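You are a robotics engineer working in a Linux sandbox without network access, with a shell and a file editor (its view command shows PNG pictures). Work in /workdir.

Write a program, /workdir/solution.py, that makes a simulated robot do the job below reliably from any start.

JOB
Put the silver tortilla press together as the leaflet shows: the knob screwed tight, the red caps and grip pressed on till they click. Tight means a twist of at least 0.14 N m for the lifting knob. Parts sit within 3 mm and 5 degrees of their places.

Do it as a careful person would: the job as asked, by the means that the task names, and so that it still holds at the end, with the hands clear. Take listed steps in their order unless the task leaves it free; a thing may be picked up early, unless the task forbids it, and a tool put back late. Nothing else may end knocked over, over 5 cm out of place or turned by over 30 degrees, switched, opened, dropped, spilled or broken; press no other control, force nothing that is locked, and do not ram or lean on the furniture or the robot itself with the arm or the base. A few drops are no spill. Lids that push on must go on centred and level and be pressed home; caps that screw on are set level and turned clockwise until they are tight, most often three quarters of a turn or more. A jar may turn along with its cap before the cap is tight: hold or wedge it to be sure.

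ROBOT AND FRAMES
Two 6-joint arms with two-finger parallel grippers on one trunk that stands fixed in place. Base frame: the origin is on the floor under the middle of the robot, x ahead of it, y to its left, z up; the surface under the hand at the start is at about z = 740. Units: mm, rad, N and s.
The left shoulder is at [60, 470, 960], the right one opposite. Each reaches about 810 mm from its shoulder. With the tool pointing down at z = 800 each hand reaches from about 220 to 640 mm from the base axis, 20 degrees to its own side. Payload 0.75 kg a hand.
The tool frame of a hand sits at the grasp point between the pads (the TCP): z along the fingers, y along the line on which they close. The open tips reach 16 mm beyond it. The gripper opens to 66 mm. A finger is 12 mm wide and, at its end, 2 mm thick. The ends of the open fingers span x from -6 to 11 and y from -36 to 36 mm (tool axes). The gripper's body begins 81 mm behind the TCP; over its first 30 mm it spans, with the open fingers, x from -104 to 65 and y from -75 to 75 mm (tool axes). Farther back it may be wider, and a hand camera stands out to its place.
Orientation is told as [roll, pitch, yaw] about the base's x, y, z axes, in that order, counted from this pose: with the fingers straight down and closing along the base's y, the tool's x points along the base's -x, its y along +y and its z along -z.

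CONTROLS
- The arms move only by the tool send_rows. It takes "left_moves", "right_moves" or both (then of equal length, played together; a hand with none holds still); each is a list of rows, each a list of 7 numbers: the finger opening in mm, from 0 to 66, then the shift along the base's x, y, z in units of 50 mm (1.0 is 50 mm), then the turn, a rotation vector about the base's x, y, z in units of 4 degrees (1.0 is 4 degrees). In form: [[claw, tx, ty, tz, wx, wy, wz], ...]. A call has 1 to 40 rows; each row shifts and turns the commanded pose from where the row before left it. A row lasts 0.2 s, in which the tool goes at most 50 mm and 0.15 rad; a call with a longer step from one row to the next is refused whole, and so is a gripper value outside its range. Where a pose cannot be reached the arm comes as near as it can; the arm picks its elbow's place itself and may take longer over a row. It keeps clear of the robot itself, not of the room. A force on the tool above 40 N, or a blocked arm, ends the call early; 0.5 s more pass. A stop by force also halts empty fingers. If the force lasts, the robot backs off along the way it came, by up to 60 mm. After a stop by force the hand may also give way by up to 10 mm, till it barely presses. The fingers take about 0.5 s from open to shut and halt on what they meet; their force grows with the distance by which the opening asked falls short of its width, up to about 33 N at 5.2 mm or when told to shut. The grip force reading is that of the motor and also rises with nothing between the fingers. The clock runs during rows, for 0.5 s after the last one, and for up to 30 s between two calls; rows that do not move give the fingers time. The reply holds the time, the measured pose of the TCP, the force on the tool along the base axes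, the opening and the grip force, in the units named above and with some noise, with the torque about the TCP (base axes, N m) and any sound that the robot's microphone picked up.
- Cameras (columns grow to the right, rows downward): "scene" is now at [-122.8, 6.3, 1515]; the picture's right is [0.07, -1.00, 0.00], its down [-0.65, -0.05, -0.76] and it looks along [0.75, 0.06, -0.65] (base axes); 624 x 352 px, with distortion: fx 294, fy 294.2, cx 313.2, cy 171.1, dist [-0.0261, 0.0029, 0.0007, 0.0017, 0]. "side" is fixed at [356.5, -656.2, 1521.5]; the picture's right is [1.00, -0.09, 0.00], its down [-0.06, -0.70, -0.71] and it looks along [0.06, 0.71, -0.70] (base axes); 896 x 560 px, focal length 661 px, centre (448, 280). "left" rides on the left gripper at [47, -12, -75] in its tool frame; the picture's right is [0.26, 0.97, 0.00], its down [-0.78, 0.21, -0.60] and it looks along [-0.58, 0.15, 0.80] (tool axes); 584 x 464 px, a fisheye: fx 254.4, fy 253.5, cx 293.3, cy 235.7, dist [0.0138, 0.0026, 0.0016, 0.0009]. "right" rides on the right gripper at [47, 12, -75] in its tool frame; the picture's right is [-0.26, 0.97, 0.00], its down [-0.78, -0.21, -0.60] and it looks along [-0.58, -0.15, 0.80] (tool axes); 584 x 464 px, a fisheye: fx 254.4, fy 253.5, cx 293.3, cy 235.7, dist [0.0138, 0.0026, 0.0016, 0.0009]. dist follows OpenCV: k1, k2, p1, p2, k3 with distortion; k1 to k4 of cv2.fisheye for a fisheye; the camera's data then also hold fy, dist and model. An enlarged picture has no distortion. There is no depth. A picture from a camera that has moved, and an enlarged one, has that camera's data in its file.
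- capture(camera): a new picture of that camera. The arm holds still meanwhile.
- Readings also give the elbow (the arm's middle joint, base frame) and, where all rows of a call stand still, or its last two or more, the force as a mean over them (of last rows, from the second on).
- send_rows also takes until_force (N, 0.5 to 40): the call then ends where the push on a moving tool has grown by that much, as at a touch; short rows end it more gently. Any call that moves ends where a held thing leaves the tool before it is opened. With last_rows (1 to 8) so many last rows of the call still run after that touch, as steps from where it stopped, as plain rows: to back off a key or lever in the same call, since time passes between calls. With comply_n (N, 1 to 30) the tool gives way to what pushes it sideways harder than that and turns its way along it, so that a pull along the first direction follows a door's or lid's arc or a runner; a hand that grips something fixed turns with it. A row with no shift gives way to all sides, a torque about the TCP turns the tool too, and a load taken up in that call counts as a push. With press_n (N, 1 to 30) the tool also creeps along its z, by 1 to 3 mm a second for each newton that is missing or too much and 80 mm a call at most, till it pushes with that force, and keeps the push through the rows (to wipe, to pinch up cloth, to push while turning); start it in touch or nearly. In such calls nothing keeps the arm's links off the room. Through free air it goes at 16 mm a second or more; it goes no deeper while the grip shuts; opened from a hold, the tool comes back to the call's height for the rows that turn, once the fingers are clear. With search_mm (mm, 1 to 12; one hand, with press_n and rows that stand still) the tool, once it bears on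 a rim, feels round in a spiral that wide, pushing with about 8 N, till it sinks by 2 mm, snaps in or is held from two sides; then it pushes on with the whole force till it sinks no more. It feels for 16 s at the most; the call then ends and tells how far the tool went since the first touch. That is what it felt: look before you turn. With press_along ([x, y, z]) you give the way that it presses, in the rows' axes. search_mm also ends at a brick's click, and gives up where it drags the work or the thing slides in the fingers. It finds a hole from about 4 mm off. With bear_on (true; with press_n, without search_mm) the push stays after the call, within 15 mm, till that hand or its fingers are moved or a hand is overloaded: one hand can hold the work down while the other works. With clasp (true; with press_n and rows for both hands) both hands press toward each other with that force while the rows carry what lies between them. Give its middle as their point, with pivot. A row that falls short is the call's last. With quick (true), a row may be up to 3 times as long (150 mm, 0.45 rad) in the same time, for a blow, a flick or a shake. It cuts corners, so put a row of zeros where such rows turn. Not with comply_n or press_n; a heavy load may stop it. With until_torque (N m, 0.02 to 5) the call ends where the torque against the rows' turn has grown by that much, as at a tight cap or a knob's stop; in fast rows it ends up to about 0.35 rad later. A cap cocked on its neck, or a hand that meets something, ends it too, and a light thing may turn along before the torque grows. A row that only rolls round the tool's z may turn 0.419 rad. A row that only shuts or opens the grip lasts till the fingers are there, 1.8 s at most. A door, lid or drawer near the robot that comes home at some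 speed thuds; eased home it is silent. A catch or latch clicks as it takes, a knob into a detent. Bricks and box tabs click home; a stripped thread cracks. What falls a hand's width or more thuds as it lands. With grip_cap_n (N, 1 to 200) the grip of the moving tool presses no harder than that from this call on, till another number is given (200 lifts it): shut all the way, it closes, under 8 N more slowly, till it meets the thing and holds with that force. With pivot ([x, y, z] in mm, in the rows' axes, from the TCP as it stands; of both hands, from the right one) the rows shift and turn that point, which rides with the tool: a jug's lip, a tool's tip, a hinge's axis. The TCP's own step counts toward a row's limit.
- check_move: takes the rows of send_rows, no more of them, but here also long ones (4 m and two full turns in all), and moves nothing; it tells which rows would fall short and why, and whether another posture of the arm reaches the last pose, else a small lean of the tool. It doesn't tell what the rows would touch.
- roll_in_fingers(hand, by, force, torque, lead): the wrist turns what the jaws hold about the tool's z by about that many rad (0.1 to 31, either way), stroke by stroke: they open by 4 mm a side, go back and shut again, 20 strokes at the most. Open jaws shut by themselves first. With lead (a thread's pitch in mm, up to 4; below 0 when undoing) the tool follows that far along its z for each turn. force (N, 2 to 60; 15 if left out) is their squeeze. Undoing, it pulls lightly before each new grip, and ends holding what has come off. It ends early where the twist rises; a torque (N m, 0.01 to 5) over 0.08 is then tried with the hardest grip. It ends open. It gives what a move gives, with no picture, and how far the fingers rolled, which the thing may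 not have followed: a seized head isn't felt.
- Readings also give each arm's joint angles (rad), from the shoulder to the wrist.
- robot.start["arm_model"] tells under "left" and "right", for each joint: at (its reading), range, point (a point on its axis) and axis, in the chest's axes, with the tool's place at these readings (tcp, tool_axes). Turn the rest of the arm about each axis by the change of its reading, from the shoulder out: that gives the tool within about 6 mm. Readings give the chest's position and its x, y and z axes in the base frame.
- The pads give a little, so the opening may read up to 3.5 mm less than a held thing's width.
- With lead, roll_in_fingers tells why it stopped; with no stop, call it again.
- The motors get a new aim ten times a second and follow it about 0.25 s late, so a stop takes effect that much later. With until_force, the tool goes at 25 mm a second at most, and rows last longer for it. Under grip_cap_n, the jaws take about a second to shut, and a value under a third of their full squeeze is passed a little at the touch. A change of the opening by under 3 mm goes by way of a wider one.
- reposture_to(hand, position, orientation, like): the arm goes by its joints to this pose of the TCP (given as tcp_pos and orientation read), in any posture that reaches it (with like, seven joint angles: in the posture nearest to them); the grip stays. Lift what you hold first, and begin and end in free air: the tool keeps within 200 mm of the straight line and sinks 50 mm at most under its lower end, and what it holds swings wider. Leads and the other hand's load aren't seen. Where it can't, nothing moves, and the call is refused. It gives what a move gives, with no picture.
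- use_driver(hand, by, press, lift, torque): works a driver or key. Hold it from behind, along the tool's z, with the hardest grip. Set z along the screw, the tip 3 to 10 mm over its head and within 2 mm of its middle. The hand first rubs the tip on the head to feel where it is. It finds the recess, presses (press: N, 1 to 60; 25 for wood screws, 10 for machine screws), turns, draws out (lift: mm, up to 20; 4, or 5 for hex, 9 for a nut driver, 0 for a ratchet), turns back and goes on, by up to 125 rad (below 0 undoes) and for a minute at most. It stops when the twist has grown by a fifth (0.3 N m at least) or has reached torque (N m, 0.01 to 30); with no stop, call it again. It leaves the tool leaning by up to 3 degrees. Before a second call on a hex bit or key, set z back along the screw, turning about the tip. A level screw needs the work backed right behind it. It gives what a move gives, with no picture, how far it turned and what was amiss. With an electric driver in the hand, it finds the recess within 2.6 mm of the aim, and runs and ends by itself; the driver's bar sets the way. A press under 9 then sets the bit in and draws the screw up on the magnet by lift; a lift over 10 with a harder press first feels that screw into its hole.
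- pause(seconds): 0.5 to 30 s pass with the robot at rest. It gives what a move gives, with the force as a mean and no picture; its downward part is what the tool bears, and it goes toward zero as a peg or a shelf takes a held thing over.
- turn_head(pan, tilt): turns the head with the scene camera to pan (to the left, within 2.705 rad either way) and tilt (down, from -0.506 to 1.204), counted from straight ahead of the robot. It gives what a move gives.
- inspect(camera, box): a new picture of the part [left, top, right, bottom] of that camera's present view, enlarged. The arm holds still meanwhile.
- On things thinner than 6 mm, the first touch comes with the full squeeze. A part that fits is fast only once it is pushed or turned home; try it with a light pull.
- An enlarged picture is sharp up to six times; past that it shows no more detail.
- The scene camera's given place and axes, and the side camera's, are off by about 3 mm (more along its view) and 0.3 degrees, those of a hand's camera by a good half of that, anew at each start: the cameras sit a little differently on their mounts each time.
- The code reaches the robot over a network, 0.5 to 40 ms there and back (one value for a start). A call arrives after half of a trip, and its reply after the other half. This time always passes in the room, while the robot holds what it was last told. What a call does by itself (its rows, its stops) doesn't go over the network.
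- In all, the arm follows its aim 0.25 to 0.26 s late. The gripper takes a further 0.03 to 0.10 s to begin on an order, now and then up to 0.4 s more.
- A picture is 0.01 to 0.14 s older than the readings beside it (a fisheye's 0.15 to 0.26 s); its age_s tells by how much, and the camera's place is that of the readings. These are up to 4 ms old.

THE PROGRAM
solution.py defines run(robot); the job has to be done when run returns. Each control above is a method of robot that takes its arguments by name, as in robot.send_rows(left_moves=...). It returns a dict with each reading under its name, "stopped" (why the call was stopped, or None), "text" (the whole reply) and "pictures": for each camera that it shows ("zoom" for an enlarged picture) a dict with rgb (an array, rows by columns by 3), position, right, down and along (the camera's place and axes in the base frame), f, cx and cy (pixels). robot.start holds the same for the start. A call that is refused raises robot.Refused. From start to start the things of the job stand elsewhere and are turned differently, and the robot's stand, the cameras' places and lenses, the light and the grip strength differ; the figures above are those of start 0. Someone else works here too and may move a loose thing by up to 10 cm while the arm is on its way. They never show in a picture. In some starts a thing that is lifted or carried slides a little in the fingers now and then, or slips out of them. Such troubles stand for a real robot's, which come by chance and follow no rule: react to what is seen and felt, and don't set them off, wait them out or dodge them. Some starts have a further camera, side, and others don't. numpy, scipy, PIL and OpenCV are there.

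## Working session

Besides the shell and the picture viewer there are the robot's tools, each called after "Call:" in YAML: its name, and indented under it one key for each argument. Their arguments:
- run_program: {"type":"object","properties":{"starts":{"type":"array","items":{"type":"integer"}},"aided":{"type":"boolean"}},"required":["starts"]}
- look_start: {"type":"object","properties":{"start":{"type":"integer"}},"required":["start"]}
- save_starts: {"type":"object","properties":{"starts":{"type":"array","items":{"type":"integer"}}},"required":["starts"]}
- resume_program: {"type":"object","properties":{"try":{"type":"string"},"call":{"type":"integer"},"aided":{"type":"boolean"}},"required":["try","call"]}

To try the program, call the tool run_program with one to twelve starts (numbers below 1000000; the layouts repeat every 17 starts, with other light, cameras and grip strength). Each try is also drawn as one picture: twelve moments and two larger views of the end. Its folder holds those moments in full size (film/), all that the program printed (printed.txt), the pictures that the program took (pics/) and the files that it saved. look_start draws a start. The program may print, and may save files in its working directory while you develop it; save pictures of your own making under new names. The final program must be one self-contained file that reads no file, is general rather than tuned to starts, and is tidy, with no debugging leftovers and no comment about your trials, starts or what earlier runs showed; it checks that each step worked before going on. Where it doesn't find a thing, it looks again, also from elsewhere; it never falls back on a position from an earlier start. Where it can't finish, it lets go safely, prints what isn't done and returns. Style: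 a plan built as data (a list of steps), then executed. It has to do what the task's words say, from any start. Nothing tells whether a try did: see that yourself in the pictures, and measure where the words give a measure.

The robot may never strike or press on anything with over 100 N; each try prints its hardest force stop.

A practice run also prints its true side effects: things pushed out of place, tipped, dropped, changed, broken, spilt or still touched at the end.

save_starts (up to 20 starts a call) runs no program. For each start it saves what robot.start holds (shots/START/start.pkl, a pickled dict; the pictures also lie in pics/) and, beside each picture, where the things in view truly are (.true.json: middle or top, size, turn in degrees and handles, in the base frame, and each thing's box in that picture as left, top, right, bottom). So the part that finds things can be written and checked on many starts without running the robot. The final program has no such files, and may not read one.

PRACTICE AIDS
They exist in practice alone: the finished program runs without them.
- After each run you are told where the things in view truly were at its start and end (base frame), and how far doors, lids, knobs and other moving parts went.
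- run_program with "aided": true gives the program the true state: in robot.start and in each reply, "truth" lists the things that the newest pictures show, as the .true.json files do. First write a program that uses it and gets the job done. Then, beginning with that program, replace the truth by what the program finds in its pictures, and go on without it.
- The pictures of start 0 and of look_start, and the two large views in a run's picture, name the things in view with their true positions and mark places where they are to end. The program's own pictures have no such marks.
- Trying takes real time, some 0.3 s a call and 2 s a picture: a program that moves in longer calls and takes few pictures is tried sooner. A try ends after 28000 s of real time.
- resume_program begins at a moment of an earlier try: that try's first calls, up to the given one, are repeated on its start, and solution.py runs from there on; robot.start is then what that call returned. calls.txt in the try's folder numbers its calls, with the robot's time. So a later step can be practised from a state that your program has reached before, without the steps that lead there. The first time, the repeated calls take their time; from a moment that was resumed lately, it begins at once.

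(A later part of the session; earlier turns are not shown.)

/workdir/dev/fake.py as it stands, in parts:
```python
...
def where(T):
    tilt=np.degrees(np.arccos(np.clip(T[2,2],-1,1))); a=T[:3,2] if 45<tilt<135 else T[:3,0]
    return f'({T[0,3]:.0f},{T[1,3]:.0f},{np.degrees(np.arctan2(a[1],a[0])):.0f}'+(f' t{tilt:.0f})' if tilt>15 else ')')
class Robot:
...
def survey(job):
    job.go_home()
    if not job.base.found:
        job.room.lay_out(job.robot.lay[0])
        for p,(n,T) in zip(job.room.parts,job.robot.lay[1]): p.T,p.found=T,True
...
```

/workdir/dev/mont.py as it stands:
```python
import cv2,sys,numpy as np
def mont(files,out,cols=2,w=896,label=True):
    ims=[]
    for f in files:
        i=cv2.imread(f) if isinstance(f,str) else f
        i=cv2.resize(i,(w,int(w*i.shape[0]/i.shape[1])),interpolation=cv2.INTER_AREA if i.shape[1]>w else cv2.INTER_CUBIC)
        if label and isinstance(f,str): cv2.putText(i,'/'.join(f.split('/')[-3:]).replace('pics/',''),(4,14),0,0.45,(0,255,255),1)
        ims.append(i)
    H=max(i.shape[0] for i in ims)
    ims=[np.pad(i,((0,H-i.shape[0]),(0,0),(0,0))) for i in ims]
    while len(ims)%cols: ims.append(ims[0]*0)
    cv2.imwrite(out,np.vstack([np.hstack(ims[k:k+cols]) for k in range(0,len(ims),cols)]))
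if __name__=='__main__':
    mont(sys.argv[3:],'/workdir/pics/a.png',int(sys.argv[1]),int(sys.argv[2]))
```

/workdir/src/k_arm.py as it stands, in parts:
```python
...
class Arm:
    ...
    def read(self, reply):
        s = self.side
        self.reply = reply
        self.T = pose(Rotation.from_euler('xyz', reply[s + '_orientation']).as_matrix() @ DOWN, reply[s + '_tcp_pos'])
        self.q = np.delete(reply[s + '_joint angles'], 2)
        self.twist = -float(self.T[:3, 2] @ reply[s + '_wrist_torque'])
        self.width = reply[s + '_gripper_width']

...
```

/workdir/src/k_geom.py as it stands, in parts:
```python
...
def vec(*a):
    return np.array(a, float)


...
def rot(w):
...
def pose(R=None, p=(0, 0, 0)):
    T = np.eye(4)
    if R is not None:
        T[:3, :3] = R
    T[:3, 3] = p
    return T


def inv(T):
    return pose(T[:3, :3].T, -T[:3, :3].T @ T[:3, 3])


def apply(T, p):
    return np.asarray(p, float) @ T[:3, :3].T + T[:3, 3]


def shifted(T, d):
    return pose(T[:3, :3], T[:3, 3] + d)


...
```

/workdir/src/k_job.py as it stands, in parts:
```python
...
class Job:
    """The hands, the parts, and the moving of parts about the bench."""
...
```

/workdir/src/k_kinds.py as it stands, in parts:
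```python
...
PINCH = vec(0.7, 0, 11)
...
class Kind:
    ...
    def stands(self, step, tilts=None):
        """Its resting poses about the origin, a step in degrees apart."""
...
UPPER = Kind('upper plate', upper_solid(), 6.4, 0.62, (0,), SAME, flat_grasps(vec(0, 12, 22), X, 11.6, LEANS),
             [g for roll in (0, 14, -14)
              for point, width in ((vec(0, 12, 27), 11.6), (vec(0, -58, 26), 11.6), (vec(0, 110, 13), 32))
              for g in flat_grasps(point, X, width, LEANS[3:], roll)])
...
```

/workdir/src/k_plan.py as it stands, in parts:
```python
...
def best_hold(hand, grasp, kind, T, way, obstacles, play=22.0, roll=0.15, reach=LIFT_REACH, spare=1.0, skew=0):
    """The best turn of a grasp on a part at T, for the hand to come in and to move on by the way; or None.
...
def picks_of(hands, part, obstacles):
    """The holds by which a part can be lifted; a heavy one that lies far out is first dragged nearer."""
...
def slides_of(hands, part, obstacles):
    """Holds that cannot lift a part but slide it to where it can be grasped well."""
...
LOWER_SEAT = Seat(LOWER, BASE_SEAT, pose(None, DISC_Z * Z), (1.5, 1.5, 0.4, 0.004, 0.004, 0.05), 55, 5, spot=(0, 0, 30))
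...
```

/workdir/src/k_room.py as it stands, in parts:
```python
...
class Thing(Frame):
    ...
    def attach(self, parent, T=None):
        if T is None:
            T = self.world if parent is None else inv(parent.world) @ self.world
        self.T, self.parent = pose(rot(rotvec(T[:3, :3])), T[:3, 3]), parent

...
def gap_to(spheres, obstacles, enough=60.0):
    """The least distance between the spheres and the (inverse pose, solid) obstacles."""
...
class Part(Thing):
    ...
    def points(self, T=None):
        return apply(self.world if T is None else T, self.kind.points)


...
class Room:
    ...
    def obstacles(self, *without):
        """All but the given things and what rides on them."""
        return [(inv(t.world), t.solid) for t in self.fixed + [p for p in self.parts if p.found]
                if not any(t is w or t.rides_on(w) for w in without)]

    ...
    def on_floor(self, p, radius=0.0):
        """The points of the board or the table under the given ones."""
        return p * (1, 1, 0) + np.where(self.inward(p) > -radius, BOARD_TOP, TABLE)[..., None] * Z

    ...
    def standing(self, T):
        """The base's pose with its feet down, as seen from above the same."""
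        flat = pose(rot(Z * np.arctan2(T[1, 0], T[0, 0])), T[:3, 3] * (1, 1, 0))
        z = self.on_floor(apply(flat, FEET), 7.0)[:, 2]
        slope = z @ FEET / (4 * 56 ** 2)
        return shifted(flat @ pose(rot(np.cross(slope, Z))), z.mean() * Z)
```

```bash
cd /workdir; cat src/k_room.py; cat src/k_arm.py; cat src/k_kin.py
```

```text
# ---- The room ----

def balls(xs, ys, zs, r):
    """Spheres (x, y, z, r) that fill a box."""
    def spread(a, b):
        return np.linspace(a + r, b - r, int(np.ceil((b - a - 2 * r) / (1.4 * r) + 0.9))) if b - a > 2 * r else [(a + b) / 2]
    return [(x, y, z, r) for x in spread(*xs) for y in spread(*ys) for z in spread(*zs)]


def as_spheres(points, r):
    return np.c_[points, np.full(len(points), r)]


def finger_balls():
    found = []
    for z, r in ((15.5, 1.5), (11, 2), (5, 2.7), (-2, 3.6), (-11, 4.8), (-22, 6.2), (-35, 7.8), (-50, 10), (-66, 12)):
        s = min((17 - z) / 67, 1)
        found += balls((-4.5 - 24.5 * s, 6 + 22 * s), (r + 5.7 * s,) * 2, (z, z), r)
    return np.array(found)


FINGER = finger_balls()
PALM = np.array(balls((-24, 34), (-77, 77), (-102, -76), 13) + balls((-112, -63), (-24, 24), (-142, -93), 12)
                + [(0, 0, z, 34) for z in (-130, -165, -200)] + [(-48, 0, -122, 18)]) + (0, 0, 0, 6)


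class Thing(Frame):
    """A part of the job or a piece of the room, at its pose in the room, in a hand or on another part."""

    def __init__(self, name, solid, T=np.eye(4), parent=None):
        super().__init__(T, parent=parent, solid=solid)
        self.name = name

    def attach(self, parent, T=None):
        if T is None:
            T = self.world if parent is None else inv(parent.world) @ self.world
        self.T, self.parent = pose(rot(rotvec(T[:3, :3])), T[:3, 3]), parent

    def rides_on(self, frame):
        return self.parent is frame or (isinstance(self.parent, Thing) and self.parent.rides_on(frame))


def gap_to(spheres, obstacles, enough=60.0):
    """The least distance between the spheres and the (inverse pose, solid) obstacles."""
    gap = enough
    for back, solid in obstacles:
        p = apply(back, spheres[:, :3])
        near = np.maximum(solid.low - p, p - solid.high).max(1) < gap + spheres[:, 3]
        if near.any():
            gap = min(gap, (-solid.depth(p[near]) - spheres[near, 3]).min())
    return gap


def gap_between(a, b):
    return (cdist(a[:, :3], b[:, :3]) - a[:, 3:] - b[:, 3]).min()


class Part(Thing):
    def __init__(self, kind):
        super().__init__(kind.name, kind.solid)
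        self.kind, self.seat, self.missed = kind, None, []
        self.found = self.seen_close = self.fast = False

    @property
    def root(self):
        return self.parent.root if isinstance(self.parent, Part) else self

    @property
    def middle(self):
        return apply(self.world, self.solid.centre)

    def points(self, T=None):
        return apply(self.world if T is None else T, self.kind.points)


def shadow(*points):
    """The convex patch of the floor under the points."""
    return cv2.convexHull(np.vstack(points)[:, :2].astype(np.float32))


def below(spheres, height):
    """The middles of the spheres that reach below a height, or else of the lowest ones."""
    bottoms = spheres[:, 2] - spheres[:, 3]
    return spheres[bottoms < max(height, bottoms.min() + 10), :3]


def apart(zone, points):
    """The least distance of the points from a list of patches; negative within one."""
    return min([-cv2.pointPolygonTest(patch, (float(x), float(y)), True) for patch in zone for x, y, _ in points] + [1e3])


class Room:
    """Everything that the hands must keep clear of."""

    def __init__(self):
        self.table = Thing('table', block((0, 1200), (-1500, 1500), (600, TABLE)))
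        trunk = Solid(300.0).box((-400, 192), (-900, 900), (600, 840)).box((-400, -10), (-250, 250), (840, 1800))
        for y in (-470, 470):
            trunk.rod((60, y, 0), Z, (840, 1000), 70)
        self.trunk = Thing('trunk', trunk.done())
        self.fixed = [self.table, self.trunk]
        self.board = Thing('board', BOARD)
        self.sockets = Thing('sockets', Solid(300.0), parent=self.board)
        for x in (-125, -65):
            self.sockets.solid.rod((x, -350, 0), Z, (BOARD_TOP, 796), 10.5)
        for y in (200, 300):
            self.sockets.solid.box((-92, -58), (y - 7, y + 7), (BOARD_TOP, 762))
        self.sockets.solid.rod((-124, 154, 0), Z, (BOARD_TOP, 772), 7).done()
        self.parts, self.drift, self.doubt, self.latched = [], np.zeros(3), 9.0, False

    def hear(self, sounds):
        """A part snaps as it goes home, and pops as it comes out again."""
        home, out = max(sounds.rfind('snap'), sounds.rfind('click')), sounds.rfind('pop')
        self.latched = self.latched if home == out else home > out

    def lay_out(self, T):
        """T: the middle of the board at floor level, y along its length. The rest of the bench is laid out by it."""
        self.board.T = T
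        leaflet = Solid(300.0).prism((-205, 205), [(-180, TABLE), (-375, TABLE), (-375, 1040), (-345, 1040)], T=turn(90))
        self.fixed[2:] = [self.board, self.sockets] + [Thing(name, solid, np.eye(4), self.board) for name, solid in (
            ('leaflet', leaflet.done()),
            ('wall', block((-800, 600), (585, 900), (0, 2000))), ('back wall', block((380, 900), (-2000, 900), (0, 2000))),
            ('jars', block((-158, -58), (-630, -460), (TABLE, 822))), ('boxes', block((-400, 200), (-1200, -615), (TABLE, 900))))]

    def shift(self, d):
        """Moves the board and all that stands loose to where the hands see them."""
        self.drift, self.doubt = self.drift + d, max(0.7 * self.doubt, 2.5)
        for thing in [self.board] + [p for p in self.parts if p.parent is None]:
            thing.T = shifted(thing.T, d)

    def obstacles(self, *without):
        """All but the given things and what rides on them."""
        return [(inv(t.world), t.solid) for t in self.fixed + [p for p in self.parts if p.found]
                if not any(t is w or t.rides_on(w) for w in without)]

    def riders(self, part):
        """(pose on the part, solid) of what rides on it."""
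        return [(inv(part.world) @ p.world, p.solid) for p in self.parts if p.rides_on(part)]

    def holders(self, kind):
        """The poses in which the board's sockets and rests hold a part of this kind."""
        poses = {PIN: [pose(None, (x, -350, BOARD_TOP)) for x in (-125, -65)],
                 LEVER: [pose(rot(Z * a), (-75, 266 - 94.5 * np.cos(a), 770)) for a in (np.pi, 0)]}
        return [self.board.T @ T for T in poses.get(kind, [])]

    def in_holder(self, kind, T):
        return any(norm(H[:3, 3] - T[:3, 3]) < 14 for H in self.holders(kind))

    def inward(self, p):
        """How far points lie within the board's edge."""
        return (vec(165, 390) - np.abs(apply(inv(self.board.T), p)[..., :2])).min(-1)

    def on_floor(self, p, radius=0.0):
        """The points of the board or the table under the given ones."""
        return p * (1, 1, 0) + np.where(self.inward(p) > -radius, BOARD_TOP, TABLE)[..., None] * Z

    def places(self, step):
        """A grid over the part of the bench where things of the job may lie."""
        p = apply(self.board.T, grid(X, Y, 570, step))
        x, y, _ = apply(inv(self.board.T), p).T
        return self.on_floor(p[(p[:, 0] > 190) & (x < 215) & (y < 540)])

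    def settled(self, kind, T):
        """The pose in which a part at T would rest across the board's edge; None if it does not lie across it."""
        p, middle = apply(T, kind.points), apply(T, kind.solid.centre)
        floor = self.on_floor(p)[:, 2]
        if np.ptp(floor):
            arms = np.c_[(p - middle)[:, :2], np.ones(len(p))]
            lift = linprog(Z, -arms, p[:, 2] - floor, bounds=[(-0.3, 0.3), (-0.3, 0.3), (None, None)]).x
            return pose(rot(np.cross(lift, Z)), middle + lift * Z) @ shifted(T, -middle)

    def standing(self, T):
        """The base's pose with its feet down, as seen from above the same."""
        flat = pose(rot(Z * np.arctan2(T[1, 0], T[0, 0])), T[:3, 3] * (1, 1, 0))
        z = self.on_floor(apply(flat, FEET), 7.0)[:, 2]
        slope = z @ FEET / (4 * 56 ** 2)
        return shifted(flat @ pose(rot(np.cross(slope, Z))), z.mean() * Z)
# ---- Joint control ----

STIFFNESS = vec(150, 140, 200, 45, 100, 11) * 1e3
BAND = vec(2.5, 18.5, 5.5, 1.5, 2, 1) * 1e-3


class Arm:
    """One arm: keeps the commanded pose, and leads each joint by its friction and by what the tool is to
    exert: a force (N) and a torque about the vertical (wring, N mm)."""

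    def __init__(self, robot, side, reply):
        self.robot, self.side, self.chain = robot, side, Chain(side)
        self.claw, self.trim = 66.0, np.zeros(6)
        self.exert, self.wring = np.zeros(3), 0.0
        self.read(reply)
        self.resync()

    def rest(self, q=None):
        """Takes note that the robot aims at the posture, or else about where the arm is, as it does after a stop."""
        self.aim, self.lead, self.heading = (self.q if q is None else q) + self.trim, -self.trim, np.zeros(6)
        self.adrift = q is None

    def band(self, q):
        """How far each joint trails its aim for friction; the shoulder's grows with its load."""
        load = 3.8e-5 * (self.chain.leverage(self.chain.forward(q)) - 450) + 5e-4 * max(self.exert[2], 0)
        return BAND + vec(0, load, 0, 0, 0, 0)

    def read(self, reply):
        s = self.side
        self.reply = reply
        self.T = pose(Rotation.from_euler('xyz', reply[s + '_orientation']).as_matrix() @ DOWN, reply[s + '_tcp_pos'])
        self.q = np.delete(reply[s + '_joint angles'], 2)
        self.twist = -float(self.T[:3, 2] @ reply[s + '_wrist_torque'])
        self.width = reply[s + '_gripper_width']

    def rows(self, aims):
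        """The rows that take the command through the aims."""
        rows, T = [], self.chain.forward(self.aim + self.lead)
        for q in aims:
            self.aim, self.lead = q, np.r_[self.exert, self.wring * Z] @ self.chain.jacobian(q) / STIFFNESS
            N = self.chain.forward(q + self.lead)
            d, w = N[:3, 3] - T[:3, 3], rotvec(N[:3, :3] @ T[:3, :3].T)
            rolls = norm(d) < 0.01 and norm(np.cross(w, N[:3, 2])) < 1e-5
            n = int(max(1, np.ceil(norm(d) / 49), np.ceil(norm(w) / (0.41 if rolls else 0.147))))
            rows += [[float(self.claw), *(d / n / 50).tolist(), *(np.degrees(w) / n / 4).tolist()]] * n
            T = N
        return rows

    def send(self, rows, **options):
        self.read(self.robot.send_rows(**{self.side + '_moves': rows}, **options))
        return self.reply

    def follow(self, path, still=0, touching=False, **options):
        """Plays a path of postures, one a row; tells whether it ran to its end."""
        if self.adrift and not touching:
            self.resync()
        turned_at, heading, aims = self.q.copy(), self.heading.copy(), []
        q, aim, band = self.q, self.aim, self.band(path[-1])
        for p in path:
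            moves = np.abs(p - q) > 0.9e-3
            turned_at = np.where(moves & (np.sign(p - q) != heading), q, turned_at)
            heading = np.where(moves, np.sign(p - q), heading)
            aim = np.where(moves, p + band * heading + self.trim, aim)
            q = np.where(moves, p, q)
            aims.append(aim)
        if not self.play(aims + aims[-1:] * still, **options):
            return False
        if not touching:
            moved = (self.q - turned_at) * heading > 2.2e-3
            lag = aim - self.trim - self.q
            self.trim = np.clip(self.trim + lag - np.where(moved, band * heading, np.clip(lag, -band, band)), -0.06, 0.06)
            heading = np.where(moved | (heading == self.heading), heading, 0)
        self.heading = heading
        return True

    def play(self, aims, **options):
        rows = self.rows(aims)
        for i in range(0, len(rows), 40):
            reply = self.send(rows[i:i + 40], **options)
            if reply['stopped'] or 'out of reach' in reply['text']:
                self.rest() if reply['stopped'] else self.resync()
                return False
        return True

    def resync(self):
        """Sets the commanded pose to the measured one."""
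        s, now, q = self.side, self.reply, self.chain.near(self.T, self.q)
        with suppress(self.robot.Refused):
            self.read(self.robot.reposture_to(hand=s, position=now[s + '_tcp_pos'], orientation=now[s + '_orientation'],
                                              like=now[s + '_joint angles']))
        self.rest(q)

    def line(self, T, step=30.0, turn=0.12, start=None):
        """Postures along the straight way to a pose, or None where the arm cannot follow it."""
        q = self.q if start is None else start
        A = self.chain.forward(q)
        d, w = T[:3, 3] - A[:3, 3], rotvec(T[:3, :3] @ A[:3, :3].T)
        n, path = int(max(1, np.ceil(norm(d) / step), np.ceil(norm(w) / turn))), []
        for k in range(1, n + 1):
            q = self.chain.near(between(A, T, k / n), q)
            if q is None:
                return None
            path.append(q)
        return path

    def sweep(self, postures, laden):
        """Postures along the way by the joints through the given ones, eased at both ends. A laden arm rises slowly."""
        step, climb = (30.0, 11.0) if laden else (42.0, 42.0)
        knots = [self.q] + list(postures)
        fine = np.vstack([self.q] + [np.linspace(a, b, 13)[1:] for a, b in zip(knots, knots[1:])])
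        poses = [self.chain.forward(q) for q in fine]
        cost = [max(norm(b[:3, 3] - a[:3, 3]) / step, (b - a)[2, 3] / climb, norm(rotvec(b[:3, :3] @ a[:3, :3].T)) / 0.135,
                    np.abs(p - q).max() / 0.25, laden * (p - q)[1] / 0.03, 1e-6)
                for a, b, p, q in zip(poses, poses[1:], fine, fine[1:])]
        s = np.r_[0, np.cumsum(cost)]
        speed = np.r_[0.45, np.ones(max(0, int(np.ceil(s[-1] - 0.9)))), 0.45]
        at = np.cumsum(speed) / speed.sum() * s[-1]
        return list(np.column_stack([np.interp(at, s, fine[:, j]) for j in range(6)]))

    def settle(self, q, within=1.0, point=(0, 0, 0), tries=4):
        """Corrects the posture till a point of the tool is read within so many mm of its place.

        Small errors are made up without the shoulder, which has the most friction."""
        for _ in range(tries):
            J = self.chain.jacobian(q)
            J = np.vstack([J[:3] + np.cross(J[3:].T, self.T[:3, :3] @ point).T, 45 * J[3:]])
            e = J @ (q - self.q)
            if norm(e) < 1.2 * within:
                break
            step = q - self.q
            if abs(step[1]) < 0.008:
                J[:, 1] = 0
                step = np.linalg.solve(J.T @ J + 150 * np.eye(6), J.T @ e)
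            if not self.follow([self.q + 0.85 * step], still=1):
                break

    def roll(self, angle, step, **options):
        """Turns the last joint alone, clockwise as seen along the tool, to the angle."""
        goal = np.r_[self.aim[:5], self.chain.sign * angle]
        return self.play(np.linspace(self.aim, goal, int(norm(goal - self.aim) / step) + 2)[1:], **options)

    def relax(self):
        """Stops pushing on whatever is touched."""
        self.exert, self.wring = np.zeros(3), 0.0
        self.play([self.q + self.trim] * 2)
        self.heading = np.zeros(6)

    def grip(self, claw, **options):
        self.claw = claw
        if self.send([[float(claw), 0, 0, 0, 0, 0, 0]], **options)['stopped']:
            self.rest()
# ---- Kinematics ----

UPPER_ARM, FOREARM, HAND, ELBOW_BEND = 305.94, 300.0, 199.7, 0.1974
LIMITS = np.array([[-3.05, 3.05], [-1.81, 1.22], [0.2, 3.10], [-3.05, 3.05], [-1.83, 2.19], [-3.05, 3.05]])


class Chain:
    """Kinematics of one arm; q holds waist, shoulder, elbow, forearm roll, wrist pitch and wrist roll."""

    def __init__(self, side):
        self.sign = 1 if side == 'right' else -1
        self.shoulder = vec(60, -470 * self.sign, 960)

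    def links(self, q):
        """Elbow, wrist, forearm axes and tool pose."""
        waist = rot(Z * self.sign * q[0])
        elbow = self.shoulder + waist @ rot(Y * (q[1] + ELBOW_BEND)) @ Z * UPPER_ARM
        fore = waist @ rot(Y * (q[1] + q[2]))
        wrist = elbow + fore[:, 2] * FOREARM
        R = fore @ rot(Z * self.sign * q[3]) @ rot(Y * q[4]) @ rot(Z * self.sign * q[5])
        return elbow, wrist, fore, pose(R, wrist + R[:, 2] * HAND)

    def forward(self, q):
        return self.links(q)[3]

    def jacobian(self, q):
        elbow, wrist, fore, T = self.links(q)
        bend = fore @ rot(Z * self.sign * q[3]) @ Y
        axes = np.array([Z * self.sign, fore[:, 1], fore[:, 1], fore[:, 2] * self.sign, bend, T[:3, 2] * self.sign])
        points = np.array([self.shoulder, self.shoulder, elbow, wrist, wrist, wrist])
        return np.vstack([np.cross(axes, T[:3, 3] - points).T, axes.T])

    def stretch(self, T):
        return norm(T[:3, 3] - HAND * T[:3, 2] - self.shoulder)

    def leverage(self, T):
        """How far out from the shoulder the hand and its load weigh."""
        out = (T[:3, 3] - self.shoulder)[:2]
        return 0.4 * norm(out) + 0.6 * norm(out - HAND * T[:2, 2])

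    def solve(self, T, margin=0.0):
        """The postures that reach the pose, the joints that far within their limits."""
        w = T[:3, 3] - HAND * T[:3, 2] - self.shoulder
        d = norm(w)
        if not 120 < d < UPPER_ARM + FOREARM - 0.5:
            return []
        heading = np.arctan2(w[1], w[0])
        upper = np.arccos(w[2] / d) - np.arccos((UPPER_ARM ** 2 + d * d - FOREARM ** 2) / (2 * UPPER_ARM * d))
        fore = upper + np.arccos((d * d - UPPER_ARM ** 2 - FOREARM ** 2) / (2 * UPPER_ARM * FOREARM))
        M = (rot(Z * heading) @ rot(Y * fore)).T @ T[:3, :3]
        found = []
        for s in (1, -1):
            q = vec(self.sign * heading, upper - ELBOW_BEND, fore - upper + ELBOW_BEND,
                    self.sign * np.arctan2(s * M[1, 2], s * M[0, 2]), s * np.arccos(np.clip(M[2, 2], -1, 1)),
                    self.sign * np.arctan2(s * M[2, 1], -s * M[2, 0]))
            if (q > LIMITS[:, 0] + margin).all() and (q < LIMITS[:, 1] - margin).all():
                found.append(q)
        return found

    def near(self, T, q, margin=0.0):
        """The posture for the pose that lies next to q, or None."""
        found = [p for p in self.solve(T, margin) if np.abs(p - q)[3:].max() < 1.5]
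        return min(found, key=lambda p: norm(p - q)) if found else None
```

```bash
cd /workdir; cat > /tmp/f102.py <<'E'
import sys; sys.argv=sys.argv[:1]; __name__='x'
exec(open('/workdir/dev/fake.py').read())
def setup(x,y,yaw):
    job=Job(Robot(0)); job.survey(); room=job.room
    def at(p,mid,yaw,tilt=0):
        T=[s for s in p.kind.stands(360,[tilt])][0]; T=pose(rot(Z*np.radians(yaw)))@T
        p.T=shifted(T,room.on_floor(vec(*mid,0)))
    base,upper,lower,lever,p1,p2,grip,knob,c1,c2=room.parts
    base.T=room.standing(pose(rot(Z*np.radians(-91)),(352,-24,0)))
    lower.attach(base,LOWER_SEAT.T); lower.seat=LOWER_SEAT
    at(upper,(x,y),yaw); at(p1,(279,219),-49,83.3); at(p2,(320,181),95,83.3); at(c1,(293,-207),0); at(c2,(358,-226),0)
    return job
if __name__=='x':
    job=setup(229,-353,178); u=job.upper; room=job.room
    print(room.board.T[:3,3], where(u.T), u.middle, u.points().min(0), u.points().max(0))
    print('picks',picks_of(job.hands,u,job.obstacles()))
    print('slides',slides_of(job.hands,u,job.obstacles()))
    notrunk=job.obstacles(room.trunk)
    print('picks no trunk',[(h.side,g.slant,round(v.cost,1)) for (h,g),v in picks_of(job.hands,u,notrunk).items()])
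    for (h,g),v in picks_of(job.hands,u,notrunk).items(): print(g.slant,gap_to(v.spheres,[(inv(room.trunk.world),room.trunk.solid)]))
    for h in job.hands:
        for g in UPPER.hauls:
            b=best_hold(h,g,UPPER,u.world,0*Z,job.obstacles(),roll=0.3,reach=np.inf,spare=0.5)
            if b: print(h.side,apply(g.T,PINCH),g.slant,g.cost,b.cost)
E
python3 /tmp/f102.py; python3 dev/mont.py 2 640 runs/051_start102/pics/313_scene.png runs/051_start102/pics/310_right.png runs/051_start102/film/07_334s.png runs/051_start102/film/08_407s.png; ls runs/051_start102/pics | grep png | grep -v zoom | awk -F_ '$1>=335' | tr '\n' ' '
```

```text
[574. 107.  -0.] (230,-332,178) [ 229. -353.  760.] [ 150. -453.  740.] [ 309. -253.  780.]
picks {}
slides {}
picks no trunk [('right', 0, np.float64(1.3)), ('right', 0, np.float64(1.3)), ('right', 15, np.float64(0.3)), ('right', 15, np.float64(0.9)), ('right', -15, np.float64(1.9)), ('right', -15, np.float64(3.8)), ('right', 30, np.float64(0.3)), ('right', 30, np.float64(1.4)), ('right', -30, np.float64(1.7)), ('right', 40, np.float64(0.3)), ('right', 40, np.float64(2.7)), ('right', 50, np.float64(2.7))]
0 -9.705679359067148
0 -9.789438151154712
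15 -8.991970645091499
15 -9.072875425546101
-15 -10.382999424706327
-15 -10.463904205159366
30 -16.247459621687653
30 -20.547459621695225
-30 -20.547459621649637
40 -27.916170721545654
40 -33.44414416485586
50 -41.68395901593317
340_right.png 343_right.png 347_scene.png 359_right.png 362_right.png 365_scene.png 377_right.png 380_right.png 383_scene.png 395_right.png 398_right.png 401_scene.png 413_right.png 416_right.png 419_scene.png 431_right.png 434_right.png 437_scene.png 449_right.png 452_right.png 455_scene.png 467_right.png 470_right.png 473_scene.png 485_right.png 488_right.png 
```

View /workdir/pics/a.png

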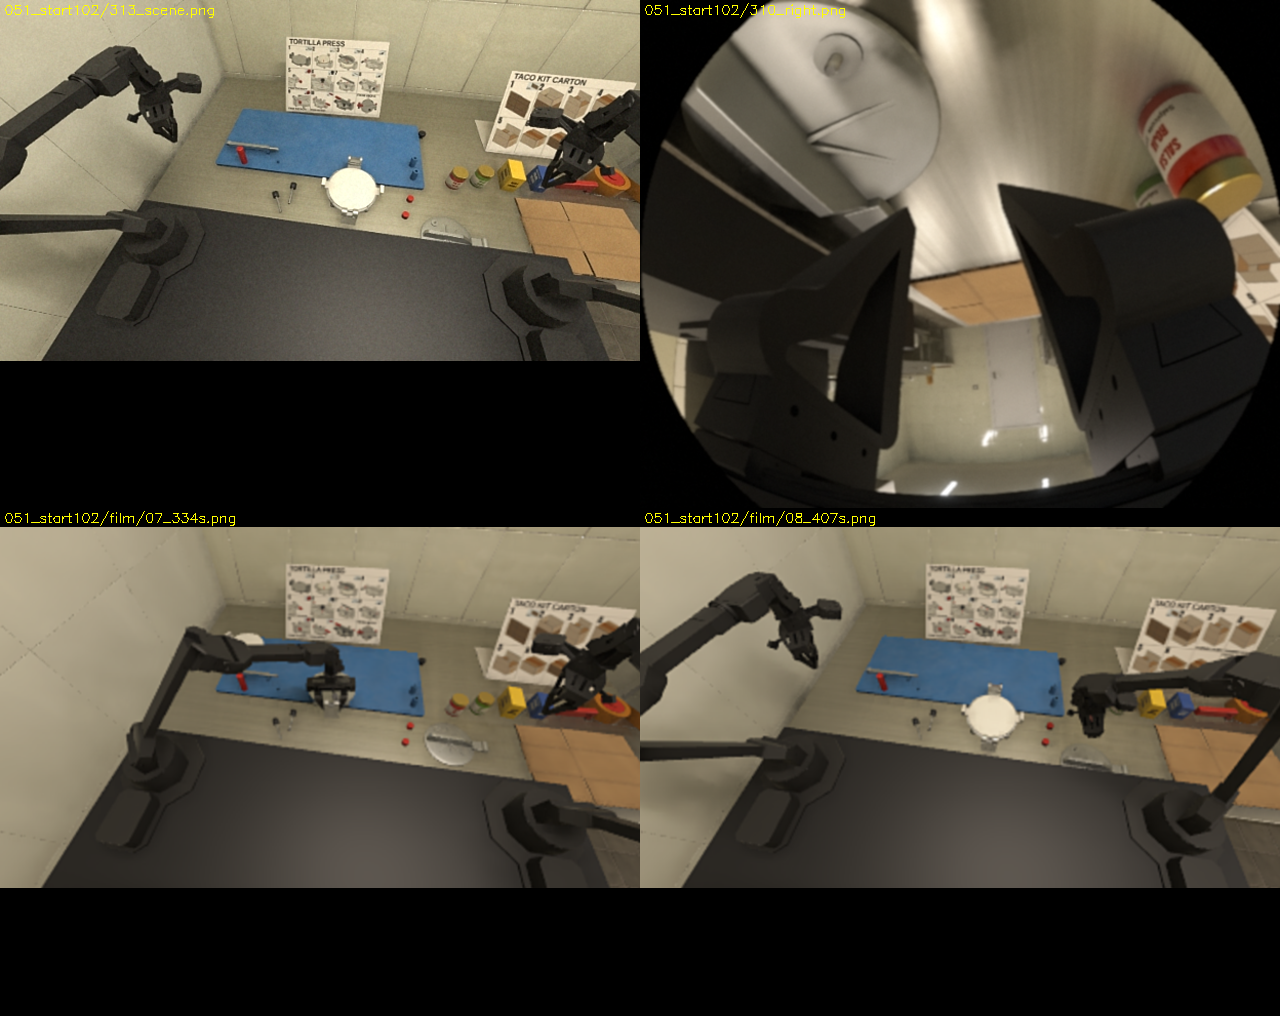

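```bash
cd /workdir; cat > /tmp/map.py <<'E'
import sys; _a=sys.argv[1:]; sys.argv=sys.argv[:1]; __name__='x'
exec(open('/workdir/dev/fake.py').read())
job=Job(Robot(0)); job.survey(); room=job.room
base,upper,lower,lever,p1,p2,grip,knob,c1,c2=room.parts
for p in room.parts: p.found=False
cases=dict(upper=(upper,0,range(0,360,45)),cap=(c1,0,[0]),capl=(c1,90,range(0,360,45)),pin=(p1,83.3,range(0,360,45)),knob=(knob,0,[0]),grip=(grip,90,range(0,360,45)),lever=(lever,-1.4,range(0,360,45)))
for name in _a:
    p,tilt,yaws=cases[name]; p.found=True; t0=time.time(); print(name)
    for x in (180,195,210,225,240,260):
        row=[]
        for y in (-350,-220,-50,130,250,350):
            s=''
            for yaw in yaws:
                p.T=shifted(pose(rot(Z*np.radians(yaw)))@p.kind.stands(360,[tilt])[0],room.on_floor(vec(x,y,0)))
                s+='P' if picks_of(job.hands,p,job.obstacles()) else 's' if slides_of(job.hands,p,job.obstacles()) else '.'
            row.append(s)
        print(x,' '.join(row),flush=True)
    p.found=False; print(round(time.time()-t0),'s')
E
(python3 /tmp/map.py upper lever > /tmp/m1.txt &  python3 /tmp/map.py cap knob pin grip capl > /tmp/m2.txt; wait); cat /tmp/m1.txt /tmp/m2.txt
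```

```text
upper
180 ........ ........ ........ ........ ........ ........
195 ..P..... ..P..... ..P..... ..P..... ..P..... ..P.....
210 ..PP..P. .PPP..P. .PPP..P. .PPP..P. .PPP..P. .PPP..P.
225 .PPP.PPP .PPP.PPP .PPP.PP. .PPP.PPP .PPP.PPP .PPP.PPP
240 PPPPPPPP PPPPPPPP PPPPPPPP PPPPPPPP PPPPPPPP PPPPPPPP
260 PPPPPPPP PPPPPPPP PPPPPPPP PPPPPPPP PPPPPPPP PPPPPPPP
96 s
lever
180 ..P..... .PP..... .PPP.... .PPP.... ..PP.... ..PP....
195 ..P..... .PP..... .PPP.... .PPP.... ..PP.... ..PP....
210 .PP..... .PP..... .PPP.... .PPP.... ..PP.... ..PP....
225 .PP..... .PPP.... .PPP.... .PPP.... ..PP.... ..PP....
240 .PPP.... .PP..... .PPP.... .PPP.... ..PP.... .PPP....
260 .PPP.... .PP..... .PPP.... .PPP.... ..PP.... .PPP....
23 s
cap
180 . . . . . .
195 . . . . . .
210 P P P P P P
225 P P P P P P
240 P P P P P P
260 P P P P P P
11 s
knob
180 . . . . . .
195 . . . . . .
210 P P P P P P
225 P P P P P P
240 P P P P P P
260 P P P P P P
8 s
pin
180 ..P..... ..P..... ..P..... ..P..... ..P..... ..P.....
195 .PPP.... .PPP.... .PPP.... .PPP.... .PPP.... .PPP....
210 .PPP.... .PPP.... .PPP.... .PPP.... .PPP.... .PPP....
225 .PPP.... .PPP.... .PPP.... .PPP.... .PPP.... .PPP....
240 PPPPP.P. PPPPP.P. PPPPP.P. PPPPP.P. PPPPP.P. PPPPP.P.
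260 PPPPPPPP PPPPPPPP PPPPPPPP PPPPPPPP PPPPPPPP PPPPPPPP
10 s
grip
180 ........ ........ ........ ........ ........ ........
195 ..P..... ..P..... ..P..... ..P..... ..P..... ..P.....
210 .PPP.... .PPP.... .PPP.... .PPP.... .PPP.... .PPP....
225 PPPPP.P. PPPPP.P. PPPPP.P. PPPPP.P. PPPPP.P. PPPPP.P.
240 PPPPPPPP PPPPPPPP PPPPPPP. PPPPP.PP PPPPPPPP PPPPPPPP
260 PPPPPPPP PPPPPPPP PPPPPPPP PPPPPPPP PPPPPPPP PPPPPPPP
10 s
capl
180 ........ ........ ........ ........ ........ ........
195 ..P..... ..P..... ..P..... ..P..... ..P..... ..P.....
210 ..P...P. .PP...P. .PPP..P. .PPP..P. ..PP..P. ..PP..P.
225 .PPP..PP .PPP.PPP .PPP.PPP .PPP.PPP .PPP.PPP .PPP.PPP
240 .PPP.PPP .PPP.PPP .PPP.PPP .PPP.PPP .PPP.PPP .PPP.PPP
260 .PPP.PPP .PPP.PPP .PPP.PPP .PPP.PPP .PPP.PPP .PPP.PPP
15 s
```

```bash
cd /workdir; cat src/k_hand.py; sed -n 80,210p src/k_find.py; sed -n 1,60p src/k_parts.py
```

```text
# ---- Moving a hand through the room ----

class Trouble(Exception):
    """A step did not go as planned."""


class Unseen(Trouble):
    """A part does not show in the pictures where it should."""


class Hand(Arm):
    """An arm in the room: where its fingers truly are, what they hold, and how to move without touching things."""

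    def __init__(self, robot, side, reply, room):
        self.wrist = Frame(np.eye(4))
        self.tool = Frame(np.eye(4), parent=self.wrist)
        self.fingers = [Frame(np.eye(4), parent=self.tool, solid=finger_solid(k)) for k in (1, -1)]
        self.palm = Frame(np.eye(4), parent=self.tool, solid=palm_solid())
        self.forearm = Frame(np.eye(4), solid=Solid(50.0).rod((0, 0, 0), Z, (-30, FOREARM + 30), 42).done())
        self.room, self.other, self.doubt = room, None, vec(4.0, 0.05)
        super().__init__(robot, side, reply)
        self.held = self.grasp = self.way_out = None
        self.lens, self.gains = np.eye(4), white_balance(reply['pictures'][side])
        self.mount = self.shot()[1].T
        self.home = self.posture(pose(rot(Z * 0.9 * self.chain.sign) @ DOWN, (270, -450 * self.chain.sign, 1040)))

    def read(self, reply):
        super().read(reply)
        self.room.hear(str(reply.get('heard')))
        self.wrist.T = self.T
        elbow, _, axes, _ = self.chain.links(self.q)
        self.forearm.T = pose(axes, elbow)
        for finger, k in zip(self.fingers, (1, -1)):
            finger.T = pose(None, k * self.width / 2 * Y)

    @property
    def now(self):
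        return self.tool.world

    def posture(self, T, spare=0.0):
        """The posture for a true pose of the tool, the wrist well bent; None if there is none with that much to spare."""
        T = T @ inv(self.tool.T)
        if self.chain.stretch(T) < 603 - 10 * spare:
            return next((q for q in self.chain.solve(T, 0.04 + 0.08 * spare) if q[4] > 0.2 + 0.1 * spare), None)

    def spheres(self, q, opening=None, load=None):
        """The arm, the hand and its load (points in the tool's frame) as spheres in the room."""
        elbow, wrist, _, T = self.chain.links(q)
        finger = FINGER + (0, (self.width if opening is None else opening) / 2, 0, 0)
        local = [finger, finger * (1, -1, 1, 1), PALM, [(*self.mount[:3, 3], 15)]]
        local = np.vstack(local + ([] if load is None else [load]))
        local[:, :3] = apply(T @ self.tool.T, local[:, :3])
        return np.vstack([local, as_spheres(np.linspace(wrist, elbow, 7), 40)])

    def load(self):
        """What is held, as small spheres in the tool's frame."""
        if self.held is not None:
            return as_spheres(self.held.points(self.held.T), 1.0)

    def route(self, goal):
        """Postures by which the arm gets to the goal clear of everything, or None."""
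        obstacles, other, load = self.room.obstacles(self.tool, self.other.tool), self.other.body(), self.load()

        def gap(q):
            s = self.spheres(q, max(self.width, self.claw), load)
            upper_arm = as_spheres(np.linspace(self.chain.shoulder, self.chain.links(q)[0], 7), 45)
            return min(gap_to(s, obstacles), gap_between(s, other) - 15, gap_between(s[:-7], upper_arm))

        def span(a, b):
            return norm((b - a) * (600, 600, 450, 160, 220, 110))

        def free(a, b):
            s, whole = 0.0, span(a, b) + 1e-6
            while s < whole:
                q = a + (b - a) * s / whole
                spare = gap(q) - min([margin] + [g + margin / 230 * span(q, end) for end, g in ends])
                if spare < 0:
                    return False
                s += max(12.0, spare)
            return True

        def raised(q):
            T = self.chain.forward(q)
            found = [self.chain.near(shifted(T, d), q, 0.05) for d in (55 * Z, 110 * Z, -70 * T[:3, 2])]
            return [p for p in found if p is not None] + [q + up for up in lifts]

        lifts = [vec(0, -0.16, 0, 0, 0.16, 0), vec(0, -0.32, 0.05, 0, 0.27, 0), vec(0, -0.55, 0.35, 0, 0.2, 0)]
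        ways = [[]] + [[p] for q in (self.q, goal, (self.q + goal) / 2) for p in raised(q)]
        ways += [[a, *via, b] for a in raised(self.q) for b in raised(goal)
                 for via in ([], [(a + b) / 2 + lifts[1]], [self.home])]
        ways.sort(key=lambda way: sum(map(span, [self.q] + way, way + [goal])))
        noise = np.random.default_rng(0).normal(size=(120, 2, 6)) * (0.3, 0.2, 0.3, 0.4, 0.3, 0.5) + lifts[1]
        detours = [[raised(self.q)[0], self.q + a, goal + b, raised(goal)[0]] for a, b in noise]
        for margin, tried in ((28, ways), (16, ways + detours), (7, ways + detours)):
            ends = [(q, min(gap(q), margin) - 4) for q in (self.q, goal)]
            for way in tried:
                way = [np.clip(q, LIMITS[:, 0] + (0.05, 0.05, 0.05, 0.05, 2.0, 0.05), LIMITS[:, 1] - 0.05) for q in way]
                if all(map(free, [self.q] + way, way + [goal])):
                    return way + [goal]

    def shapes(self):
        return self.fingers + [self.palm, self.forearm]

    def body(self):
        return self.spheres(self.q, load=self.load())

    def forget(self):
        """How far the fingers lie from where they are read changes with the posture, all but their roll."""
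        self.tool.T = pose(rot(rotvec(self.tool.T[:3, :3]) * (0.3, 0.3, 0.9)), 0.3 * self.tool.T[:3, 3])
        self.doubt = np.maximum(self.doubt, (4.0, 0.03))

    def carry_out(self, path, **options):
        if not self.follow(path, **options):
            raise Trouble(f'the {self.side} hand fell short ({self.reply["stopped"] or "out of reach"})')

    def travel(self, q, within):
        way = None if q is None else self.route(q)
        if way is None:
            raise Trouble(f'the {self.side} hand ' + ('cannot reach so far' if q is None else 'finds no free way'))
        self.carry_out(self.sweep(way, self.held is not None and self.held.kind.weight > HEAVY))
        self.settle(q, within)

    def go(self, T, within=4.0):
        """Travels to a pose by a free way."""
        self.forget()
        self.travel(self.posture(T), within)

    def go_home(self):
        if norm(self.q - self.home) > 0.15:
            self.forget()
            self.travel(self.home, 25.0)

    def straight(self, poses, step, start=None):
        """Postures along straight ways through true poses of the tool, or None."""
        path = []
        for T in poses:
            more = self.line(T @ inv(self.tool.T), step, 0.008 * step + 0.02, path[-1] if path else start)
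            if more is None:
                return None
            path += more
        return path

    def slide(self, *poses, step=15.0, within=None, point=(0, 0, 0), touching=False):
        path = self.straight(poses, step)
        if path is None:
            raise Trouble(f'the {self.side} hand cannot follow a straight way')
        self.carry_out(path, still=1 if within else 0, touching=touching)
        if within:
            self.settle(path[-1], within, point)

    def pinch(self, grasp, **options):
        """Shuts the fingers, a little higher if they catch on the bench, and checks that they meet the part."""
        self.grasp = grasp
        self.grip(0, **options)
        if self.reply['stopped']:
            self.slide(shifted(self.now, 1.5 * Z))
            self.grip(0, **options)
        if not self.feels(3.6):
            raise Trouble(f'the {self.side} fingers shut to {self.width:.0f} mm, not {grasp.width:.0f}')

    def feels(self, give=5.0):
        return -give < self.width - self.grasp.width < 3.5

    def check_hold(self):
        slip = self.held.T @ self.grasp.T
        if norm(apply(slip, PINCH) - PINCH) > 8 or norm(rotvec(slip[:3, :3])) > 0.35:
            raise Trouble(f'the {self.held.name} has slid too far in the fingers')

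    def let_go(self, distance=45.0):
        """Opens the fingers and draws them off what they pinched."""
        self.relax()
        self.grip(min(66, self.grasp.width + 14))
        self.held = self.grasp = self.way_out = None
        self.slide(back(self.now, distance))

    def shot(self):
        """A picture of the hand's camera, with its frame."""
        view = View(self.robot.capture(camera=self.side)['pictures'][self.side], self.gains)
        return view, Frame(self.lens @ inv(self.T) @ view.T, parent=self.tool)

    def true_lens(self):
        """A held part lies midway between the pads: as far as it seems to lie aside, the camera sits off its place."""
        aside = pose(None, -0.5 * apply(self.held.T @ self.grasp.T, PINCH)[1] * Y)
        self.lens, self.held.T, self.tool.T = aside @ self.lens, aside @ self.held.T, self.tool.T @ inv(aside)
    return (np.percentile(red[r < 5.5], 12) < 0.87 * np.median(red[(r > 6) & (r < 8.5)])) == (height > 0)


def turned_over(part):
    """The pose of a round part with its ends swapped."""
    return part.T @ pose(rot(X * np.pi), part.solid.high[2] * Z)


def examine(view, room, part, guess, hidden_by=()):
    """The part's best resting pose near a guess, as a frame with its score."""
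    kind, camera, middle = part.kind, Frame(view.T), apply(guess, part.solid.centre)
    others = [p for p in room.parts if p.found and p is not part and not p.rides_on(part)]
    blockers, riders = others + [room.sockets, room.board, *hidden_by], room.riders(part)
    scale = view.f[0] / norm(middle - view.T[:3, 3])
    level = int(np.clip(np.log2(np.clip(kind.solid.radius / 30, 1.1, 2.6) * scale) + 0.5, 0, 2))
    places = middle + grid(X, Y, 14 + 0.15 * kind.solid.radius, 1.3 * 2 ** level / scale)
    stands = kind.stands(np.clip(400 / kind.solid.radius, 4, 20))
    starts = []
    for z in sorted(set(room.on_floor(places)[:, 2])):
        level_places = places * (1, 1, 0) + z * Z
        fits = np.sign(z - TABLE - 6) * room.inward(level_places) > (-4 if z > TABLE or kind is BASE else 4)
        starts += peaks(view, kind, stands, level_places[fits], blockers, riders, level, 3, 0)
    tipped = [room.settled(kind, T) for _, T in sorted(starts, key=lambda start: -start[0])[:2] if kind is not BASE]
    for T in [T for T in tipped if T is not None] + [guess]:
        centre = apply(T, kind.solid.centre)
        starts += peaks(view, kind, [shifted(T, -centre)], places - middle + centre, blockers, riders, level, 1, 0)
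    found = [Frame(guess, solid=kind.solid)]
    for _, T in starts:
        T = room.standing(T) if kind is BASE else T
        centre = Frame(pose(None, apply(T, kind.solid.centre)), (5, 5, 0.7, 0.02, 0.02, 0.15))
        body = Frame(inv(centre.T) @ T, parent=centre, solid=kind.solid)
        fit([(view, camera)], [body], blockers + riding(body, riders), 2 * 2 ** level / scale, 0.5 / scale)
        body.T, body.parent = body.world, None
        p = part.points(body.T)
        beside = others if room.in_holder(kind, body.T) else others + [room.sockets]
        buried = [other.solid.depth(apply(inv(other.world), p)) > -1 for other in beside]
        buried.append((room.inward(p) > 3.5) & (p[:, 2] < BOARD_TOP - 5))
        shown = body.count / (visible_edges(view, camera, body, [])[3].sum() + 1)
        body.score *= toned(view, camera, kind.patch, body.T, blockers) ** 2 * (np.any(buried, 0).mean() < 0.08)
        body.score *= 1.0 if kind is BASE else min(1.0, shown / 0.45)
        found.append(body)
    in_holder = found[-1].score > 0.55 and room.in_holder(kind, found[-1].T)
    best = found[-1] if in_holder else max(found, key=lambda b: b.score * b.count ** 0.4)
    best.score += 0.15 * in_holder
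    if kind is CAP and upside_down(view, best):
        best.T = turned_over(best)
    return best


def candidates(views, room, part):
    """Where in wide pictures the part may be, likeliest first."""
    kind, found = part.kind, []
    stands = kind.stands({LEVER: 6, PIN: 15, BASE: 12, UPPER: 12}.get(kind, 30), (0,) if kind in (CAP, KNOB) else None)
    for view in views:
        scale = view.f[0] / max(view.T[2, 3] - TABLE, 100) / 1.25
        level = int(np.clip(np.log2(2.5 * scale) + 0.5, 0, 2))
        places = room.places(1.3 * 2 ** level / scale)
        places = places[view.inside(view.project(places), 3)]
        for back, solid in room.obstacles(part, room.trunk):
            p = apply(back, places + 15 * Z)
            places = places[(solid.depth(p) < -2.5) & ~solid.hides(p, apply(back, view.T[:3, 3]), -2.0)]
        found += peaks(view, kind, stands, places, [], room.riders(part), level, 4, 24 + 0.3 * kind.solid.radius)
    found = [T for _, T in sorted(found, key=lambda x: -x[0])]
    return [T for i, T in enumerate(found) if all(norm(apply(T - S, kind.solid.centre)) > 12 for S in found[:i])][:8]


class Head:
    """The head's camera, which finds the board and the parts on the bench."""

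    def __init__(self, robot, room):
        self.robot, self.room, self.wide, self.tiles = robot, room, None, []
        self.gains = white_balance(robot.start['pictures']['scene'])

    def view(self, picture):
        view = View(picture, self.gains)
        view.T = shifted(view.T, self.room.drift)
        return view

    def overlook(self, pan):
        """Takes a picture of the whole bench; tells whether the board is in it."""
        self.robot.turn_head(pan=pan, tilt=0.93)
        self.wide, self.tiles = self.view(self.robot.capture(camera='scene')['pictures']['scene']), []
        board = find_board(self.wide)
        if board is not None:
            self.room.lay_out(board)
        return board is not None

    def closeup(self, point, size):
        wide = self.wide
        whole = vec(wide.width, wide.height)
        half = whole / wide.height * np.clip(0.5 * size * wide.f[0] / apply(inv(wide.T), point)[2], 30, 120)
        middle = np.clip(wide.project(point), half, whole - half)
        box = np.r_[middle - half, middle + half].astype(int).tolist()
        return self.view(self.robot.inspect(camera='scene', box=box)['pictures']['zoom'])

    def guesses(self, part):
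        """The board's holders for the part, then the likeliest places on the whole bench."""
        yield self.room.holders(part.kind)
        if not self.tiles:
            middle = self.room.board.T[:3, 3] + TABLE * Z
            self.tiles = [self.closeup(middle + (x, y, 0), 340) for x in (-220, 60) for y in (-370, 0, 370)]
        for T in candidates(self.tiles, self.room, part):
            yield [T]

    def sighting(self, part, guess):
        """The part's best pose near a guess. It counts for more where the part was, for less where a hand has missed it."""
        best = examine(self.closeup(apply(guess, part.solid.centre), 2.6 * part.solid.radius), self.room, part, guess)
        middle = apply(best.T, part.solid.centre)
        misses = sum(norm(middle - place) < 20 + 0.2 * part.solid.radius for place in part.missed)
        best.score *= 0.75 ** misses if misses or norm(middle - part.middle) > 10 else 1.2
        return best

    def adopt(self, part, best, share):
        part.found = best.score > share * part.kind.score
        part.seen_close &= norm(apply(best.T, part.solid.centre) - part.middle) < 12
        if part.found and not part.seen_close:
            part.attach(None, best.T)

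    def locate(self, parts):
        """Looks for the parts first where they were last seen, then everywhere for those that are not there."""
        sightings = {part: Frame(part.world) for part in parts}
        for part in [p for p in parts if p.middle[2] > TABLE]:
            sightings[part] = self.sighting(part, part.world)
            self.adopt(part, sightings[part], 0.8)
        for part in [p for p in parts if not p.found]:
            best = sightings[part]
            for group in self.guesses(part):
                best = max([best] + [self.sighting(part, T) for T in group], key=lambda b: b.score)
                if best.score > part.kind.score:
                    break
            self.adopt(part, best, 0.65)
# ---- The shapes of the parts and of the hands ----

TABLE, BOARD_TOP = 740.0, 752.0
FORK, HINGE_Z, PIVOT_Z, DISC_Z = 110.0, 44.0, 80.0, 26.0
STUD = vec(-47.1, -35.1, 11.2)


def turn(degrees):
    return pose(rot(Z * np.radians(degrees)))


def base_solid():
    """Origin under the middle of the disc; the low fork lies along +y, the tall one along -y."""
    s = Solid(3.0).rod((0, 0, 0), Z, (16.5, DISC_Z), 86, 0.3)
    for end, height, gap in ((1, HINGE_Z, 16.3), (-1, PIVOT_Z, 8.3)):
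        ear = (end * (FORK - 13), end * (FORK + 13))
        s.box((-24.2, 24.2), (end * 70, end * (FORK - 11)), (12, 24), 1.1, 0.3)
        s.box((-24.2, 24.2), ear, (12, height - 11), 1.1, 0.5)
        for k in (-1, 1):
            s.box((k * gap, k * 24.2), ear, (height - 14, height), 1.1, 0.5)
            s.rod((0, end * FORK, height), X, sorted((k * gap, k * 24.2)), 13, 1.1, 0.6)
            s.ring(vec(k * 24.2, end * FORK, height), k * X, 5.8).ring(vec(k * gap, end * FORK, height), -k * X, 5.8)
            lug = [(80.6, 25), (80.6, 27.7), (83.6, 30.7), (85.6, 30.7), (85.6, 25)]
            s.prism((-12, 12), lug, 0.3, 0.4, turn(90 - 90 * end + 50 * k))
            s.turned((k * 56, end * 56, 0), Z, [(0, 9, 0.3, 1), (3, 9, 0, 1), (16.5, 8, 0, 0)])
    return s.done()


def lower_solid():
    """Origin under the middle of the disc; the tabs stand on the x axis."""
    s = Solid(3.0).rod((0, 0, 0), Z, (0, 5), 80, 0.4, 0.6)
    for k in (-1, 1):
        s.box((k * 70, k * 103.1), (-14, 14), (0, 5), 0.5, 0.4)
        s.box((k * 91, k * 103.1), (-14, 14), (4, 27.7), 2.4, 0.4)
    return s.done()


def upper_solid():
    """Origin under the middle of the disc; the rib runs along y to the knuckle."""
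    s = Solid(3.0).turned((0, 0, 0), Z, [(0, 80, 0.8, 0.5), (6.6, 80, 2.3, 0.4)])
    s.prism((-5.8, 5.8), [(-74.1, 5.6), (-74.1, 30), (-65.5, 40), (35, 40), (71.7, 14), (71.7, 5.6)], 1, 0.6)
    s.box((-16.1, 16.1), (71, 105.4), (4.7, 15.2), 1.2, 0.5).rod((0, 110.4, 11.7), X, (-16, 16), 10.9, 0.5, 0.7)
    for k in (-1, 1):
        s.ring(vec(k * 16, 110.4, 11.7), k * X, 5.8)
    s.rod(STUD * (1, 1, 0), Z, (5.6, STUD[2]), 11, 0.2, 1)
    return s.turned(STUD, Z, [(-1, 3, 0, 0), (10.9, 3, 0, 0.5), (11.9, 2, 0, 0.5)]).done()


def lever_solid():
    """Origin in the eye, whose hole runs along x; the bar runs along y to the tang."""
    s = Solid(6.0).box((-6.9, 6.9), (7, 164.5), (-6.9, 6.9), 1.0, 0.5)
    s.step = 3.0
    s.turned((0, 0, 0), Y, [(163.5, 5.5, 0, 0), (198.5, 5.5, 0, 0.5), (200, 4, 0, 0.5)])
    s.step = 1.2
    for k in (-1, 1):
        s.ring(vec(k * 8, 0, 0), k * X, 5.8).crease(vec(-5.5, 8.5, k * 6.9), vec(5.5, 8.5, k * 6.9), unit((0, 0.4, k)))
    return s.rod((0, 0, 0), X, (-8, 8), 10.9, 0.5, 0.7).done()


def pin_solid():
```

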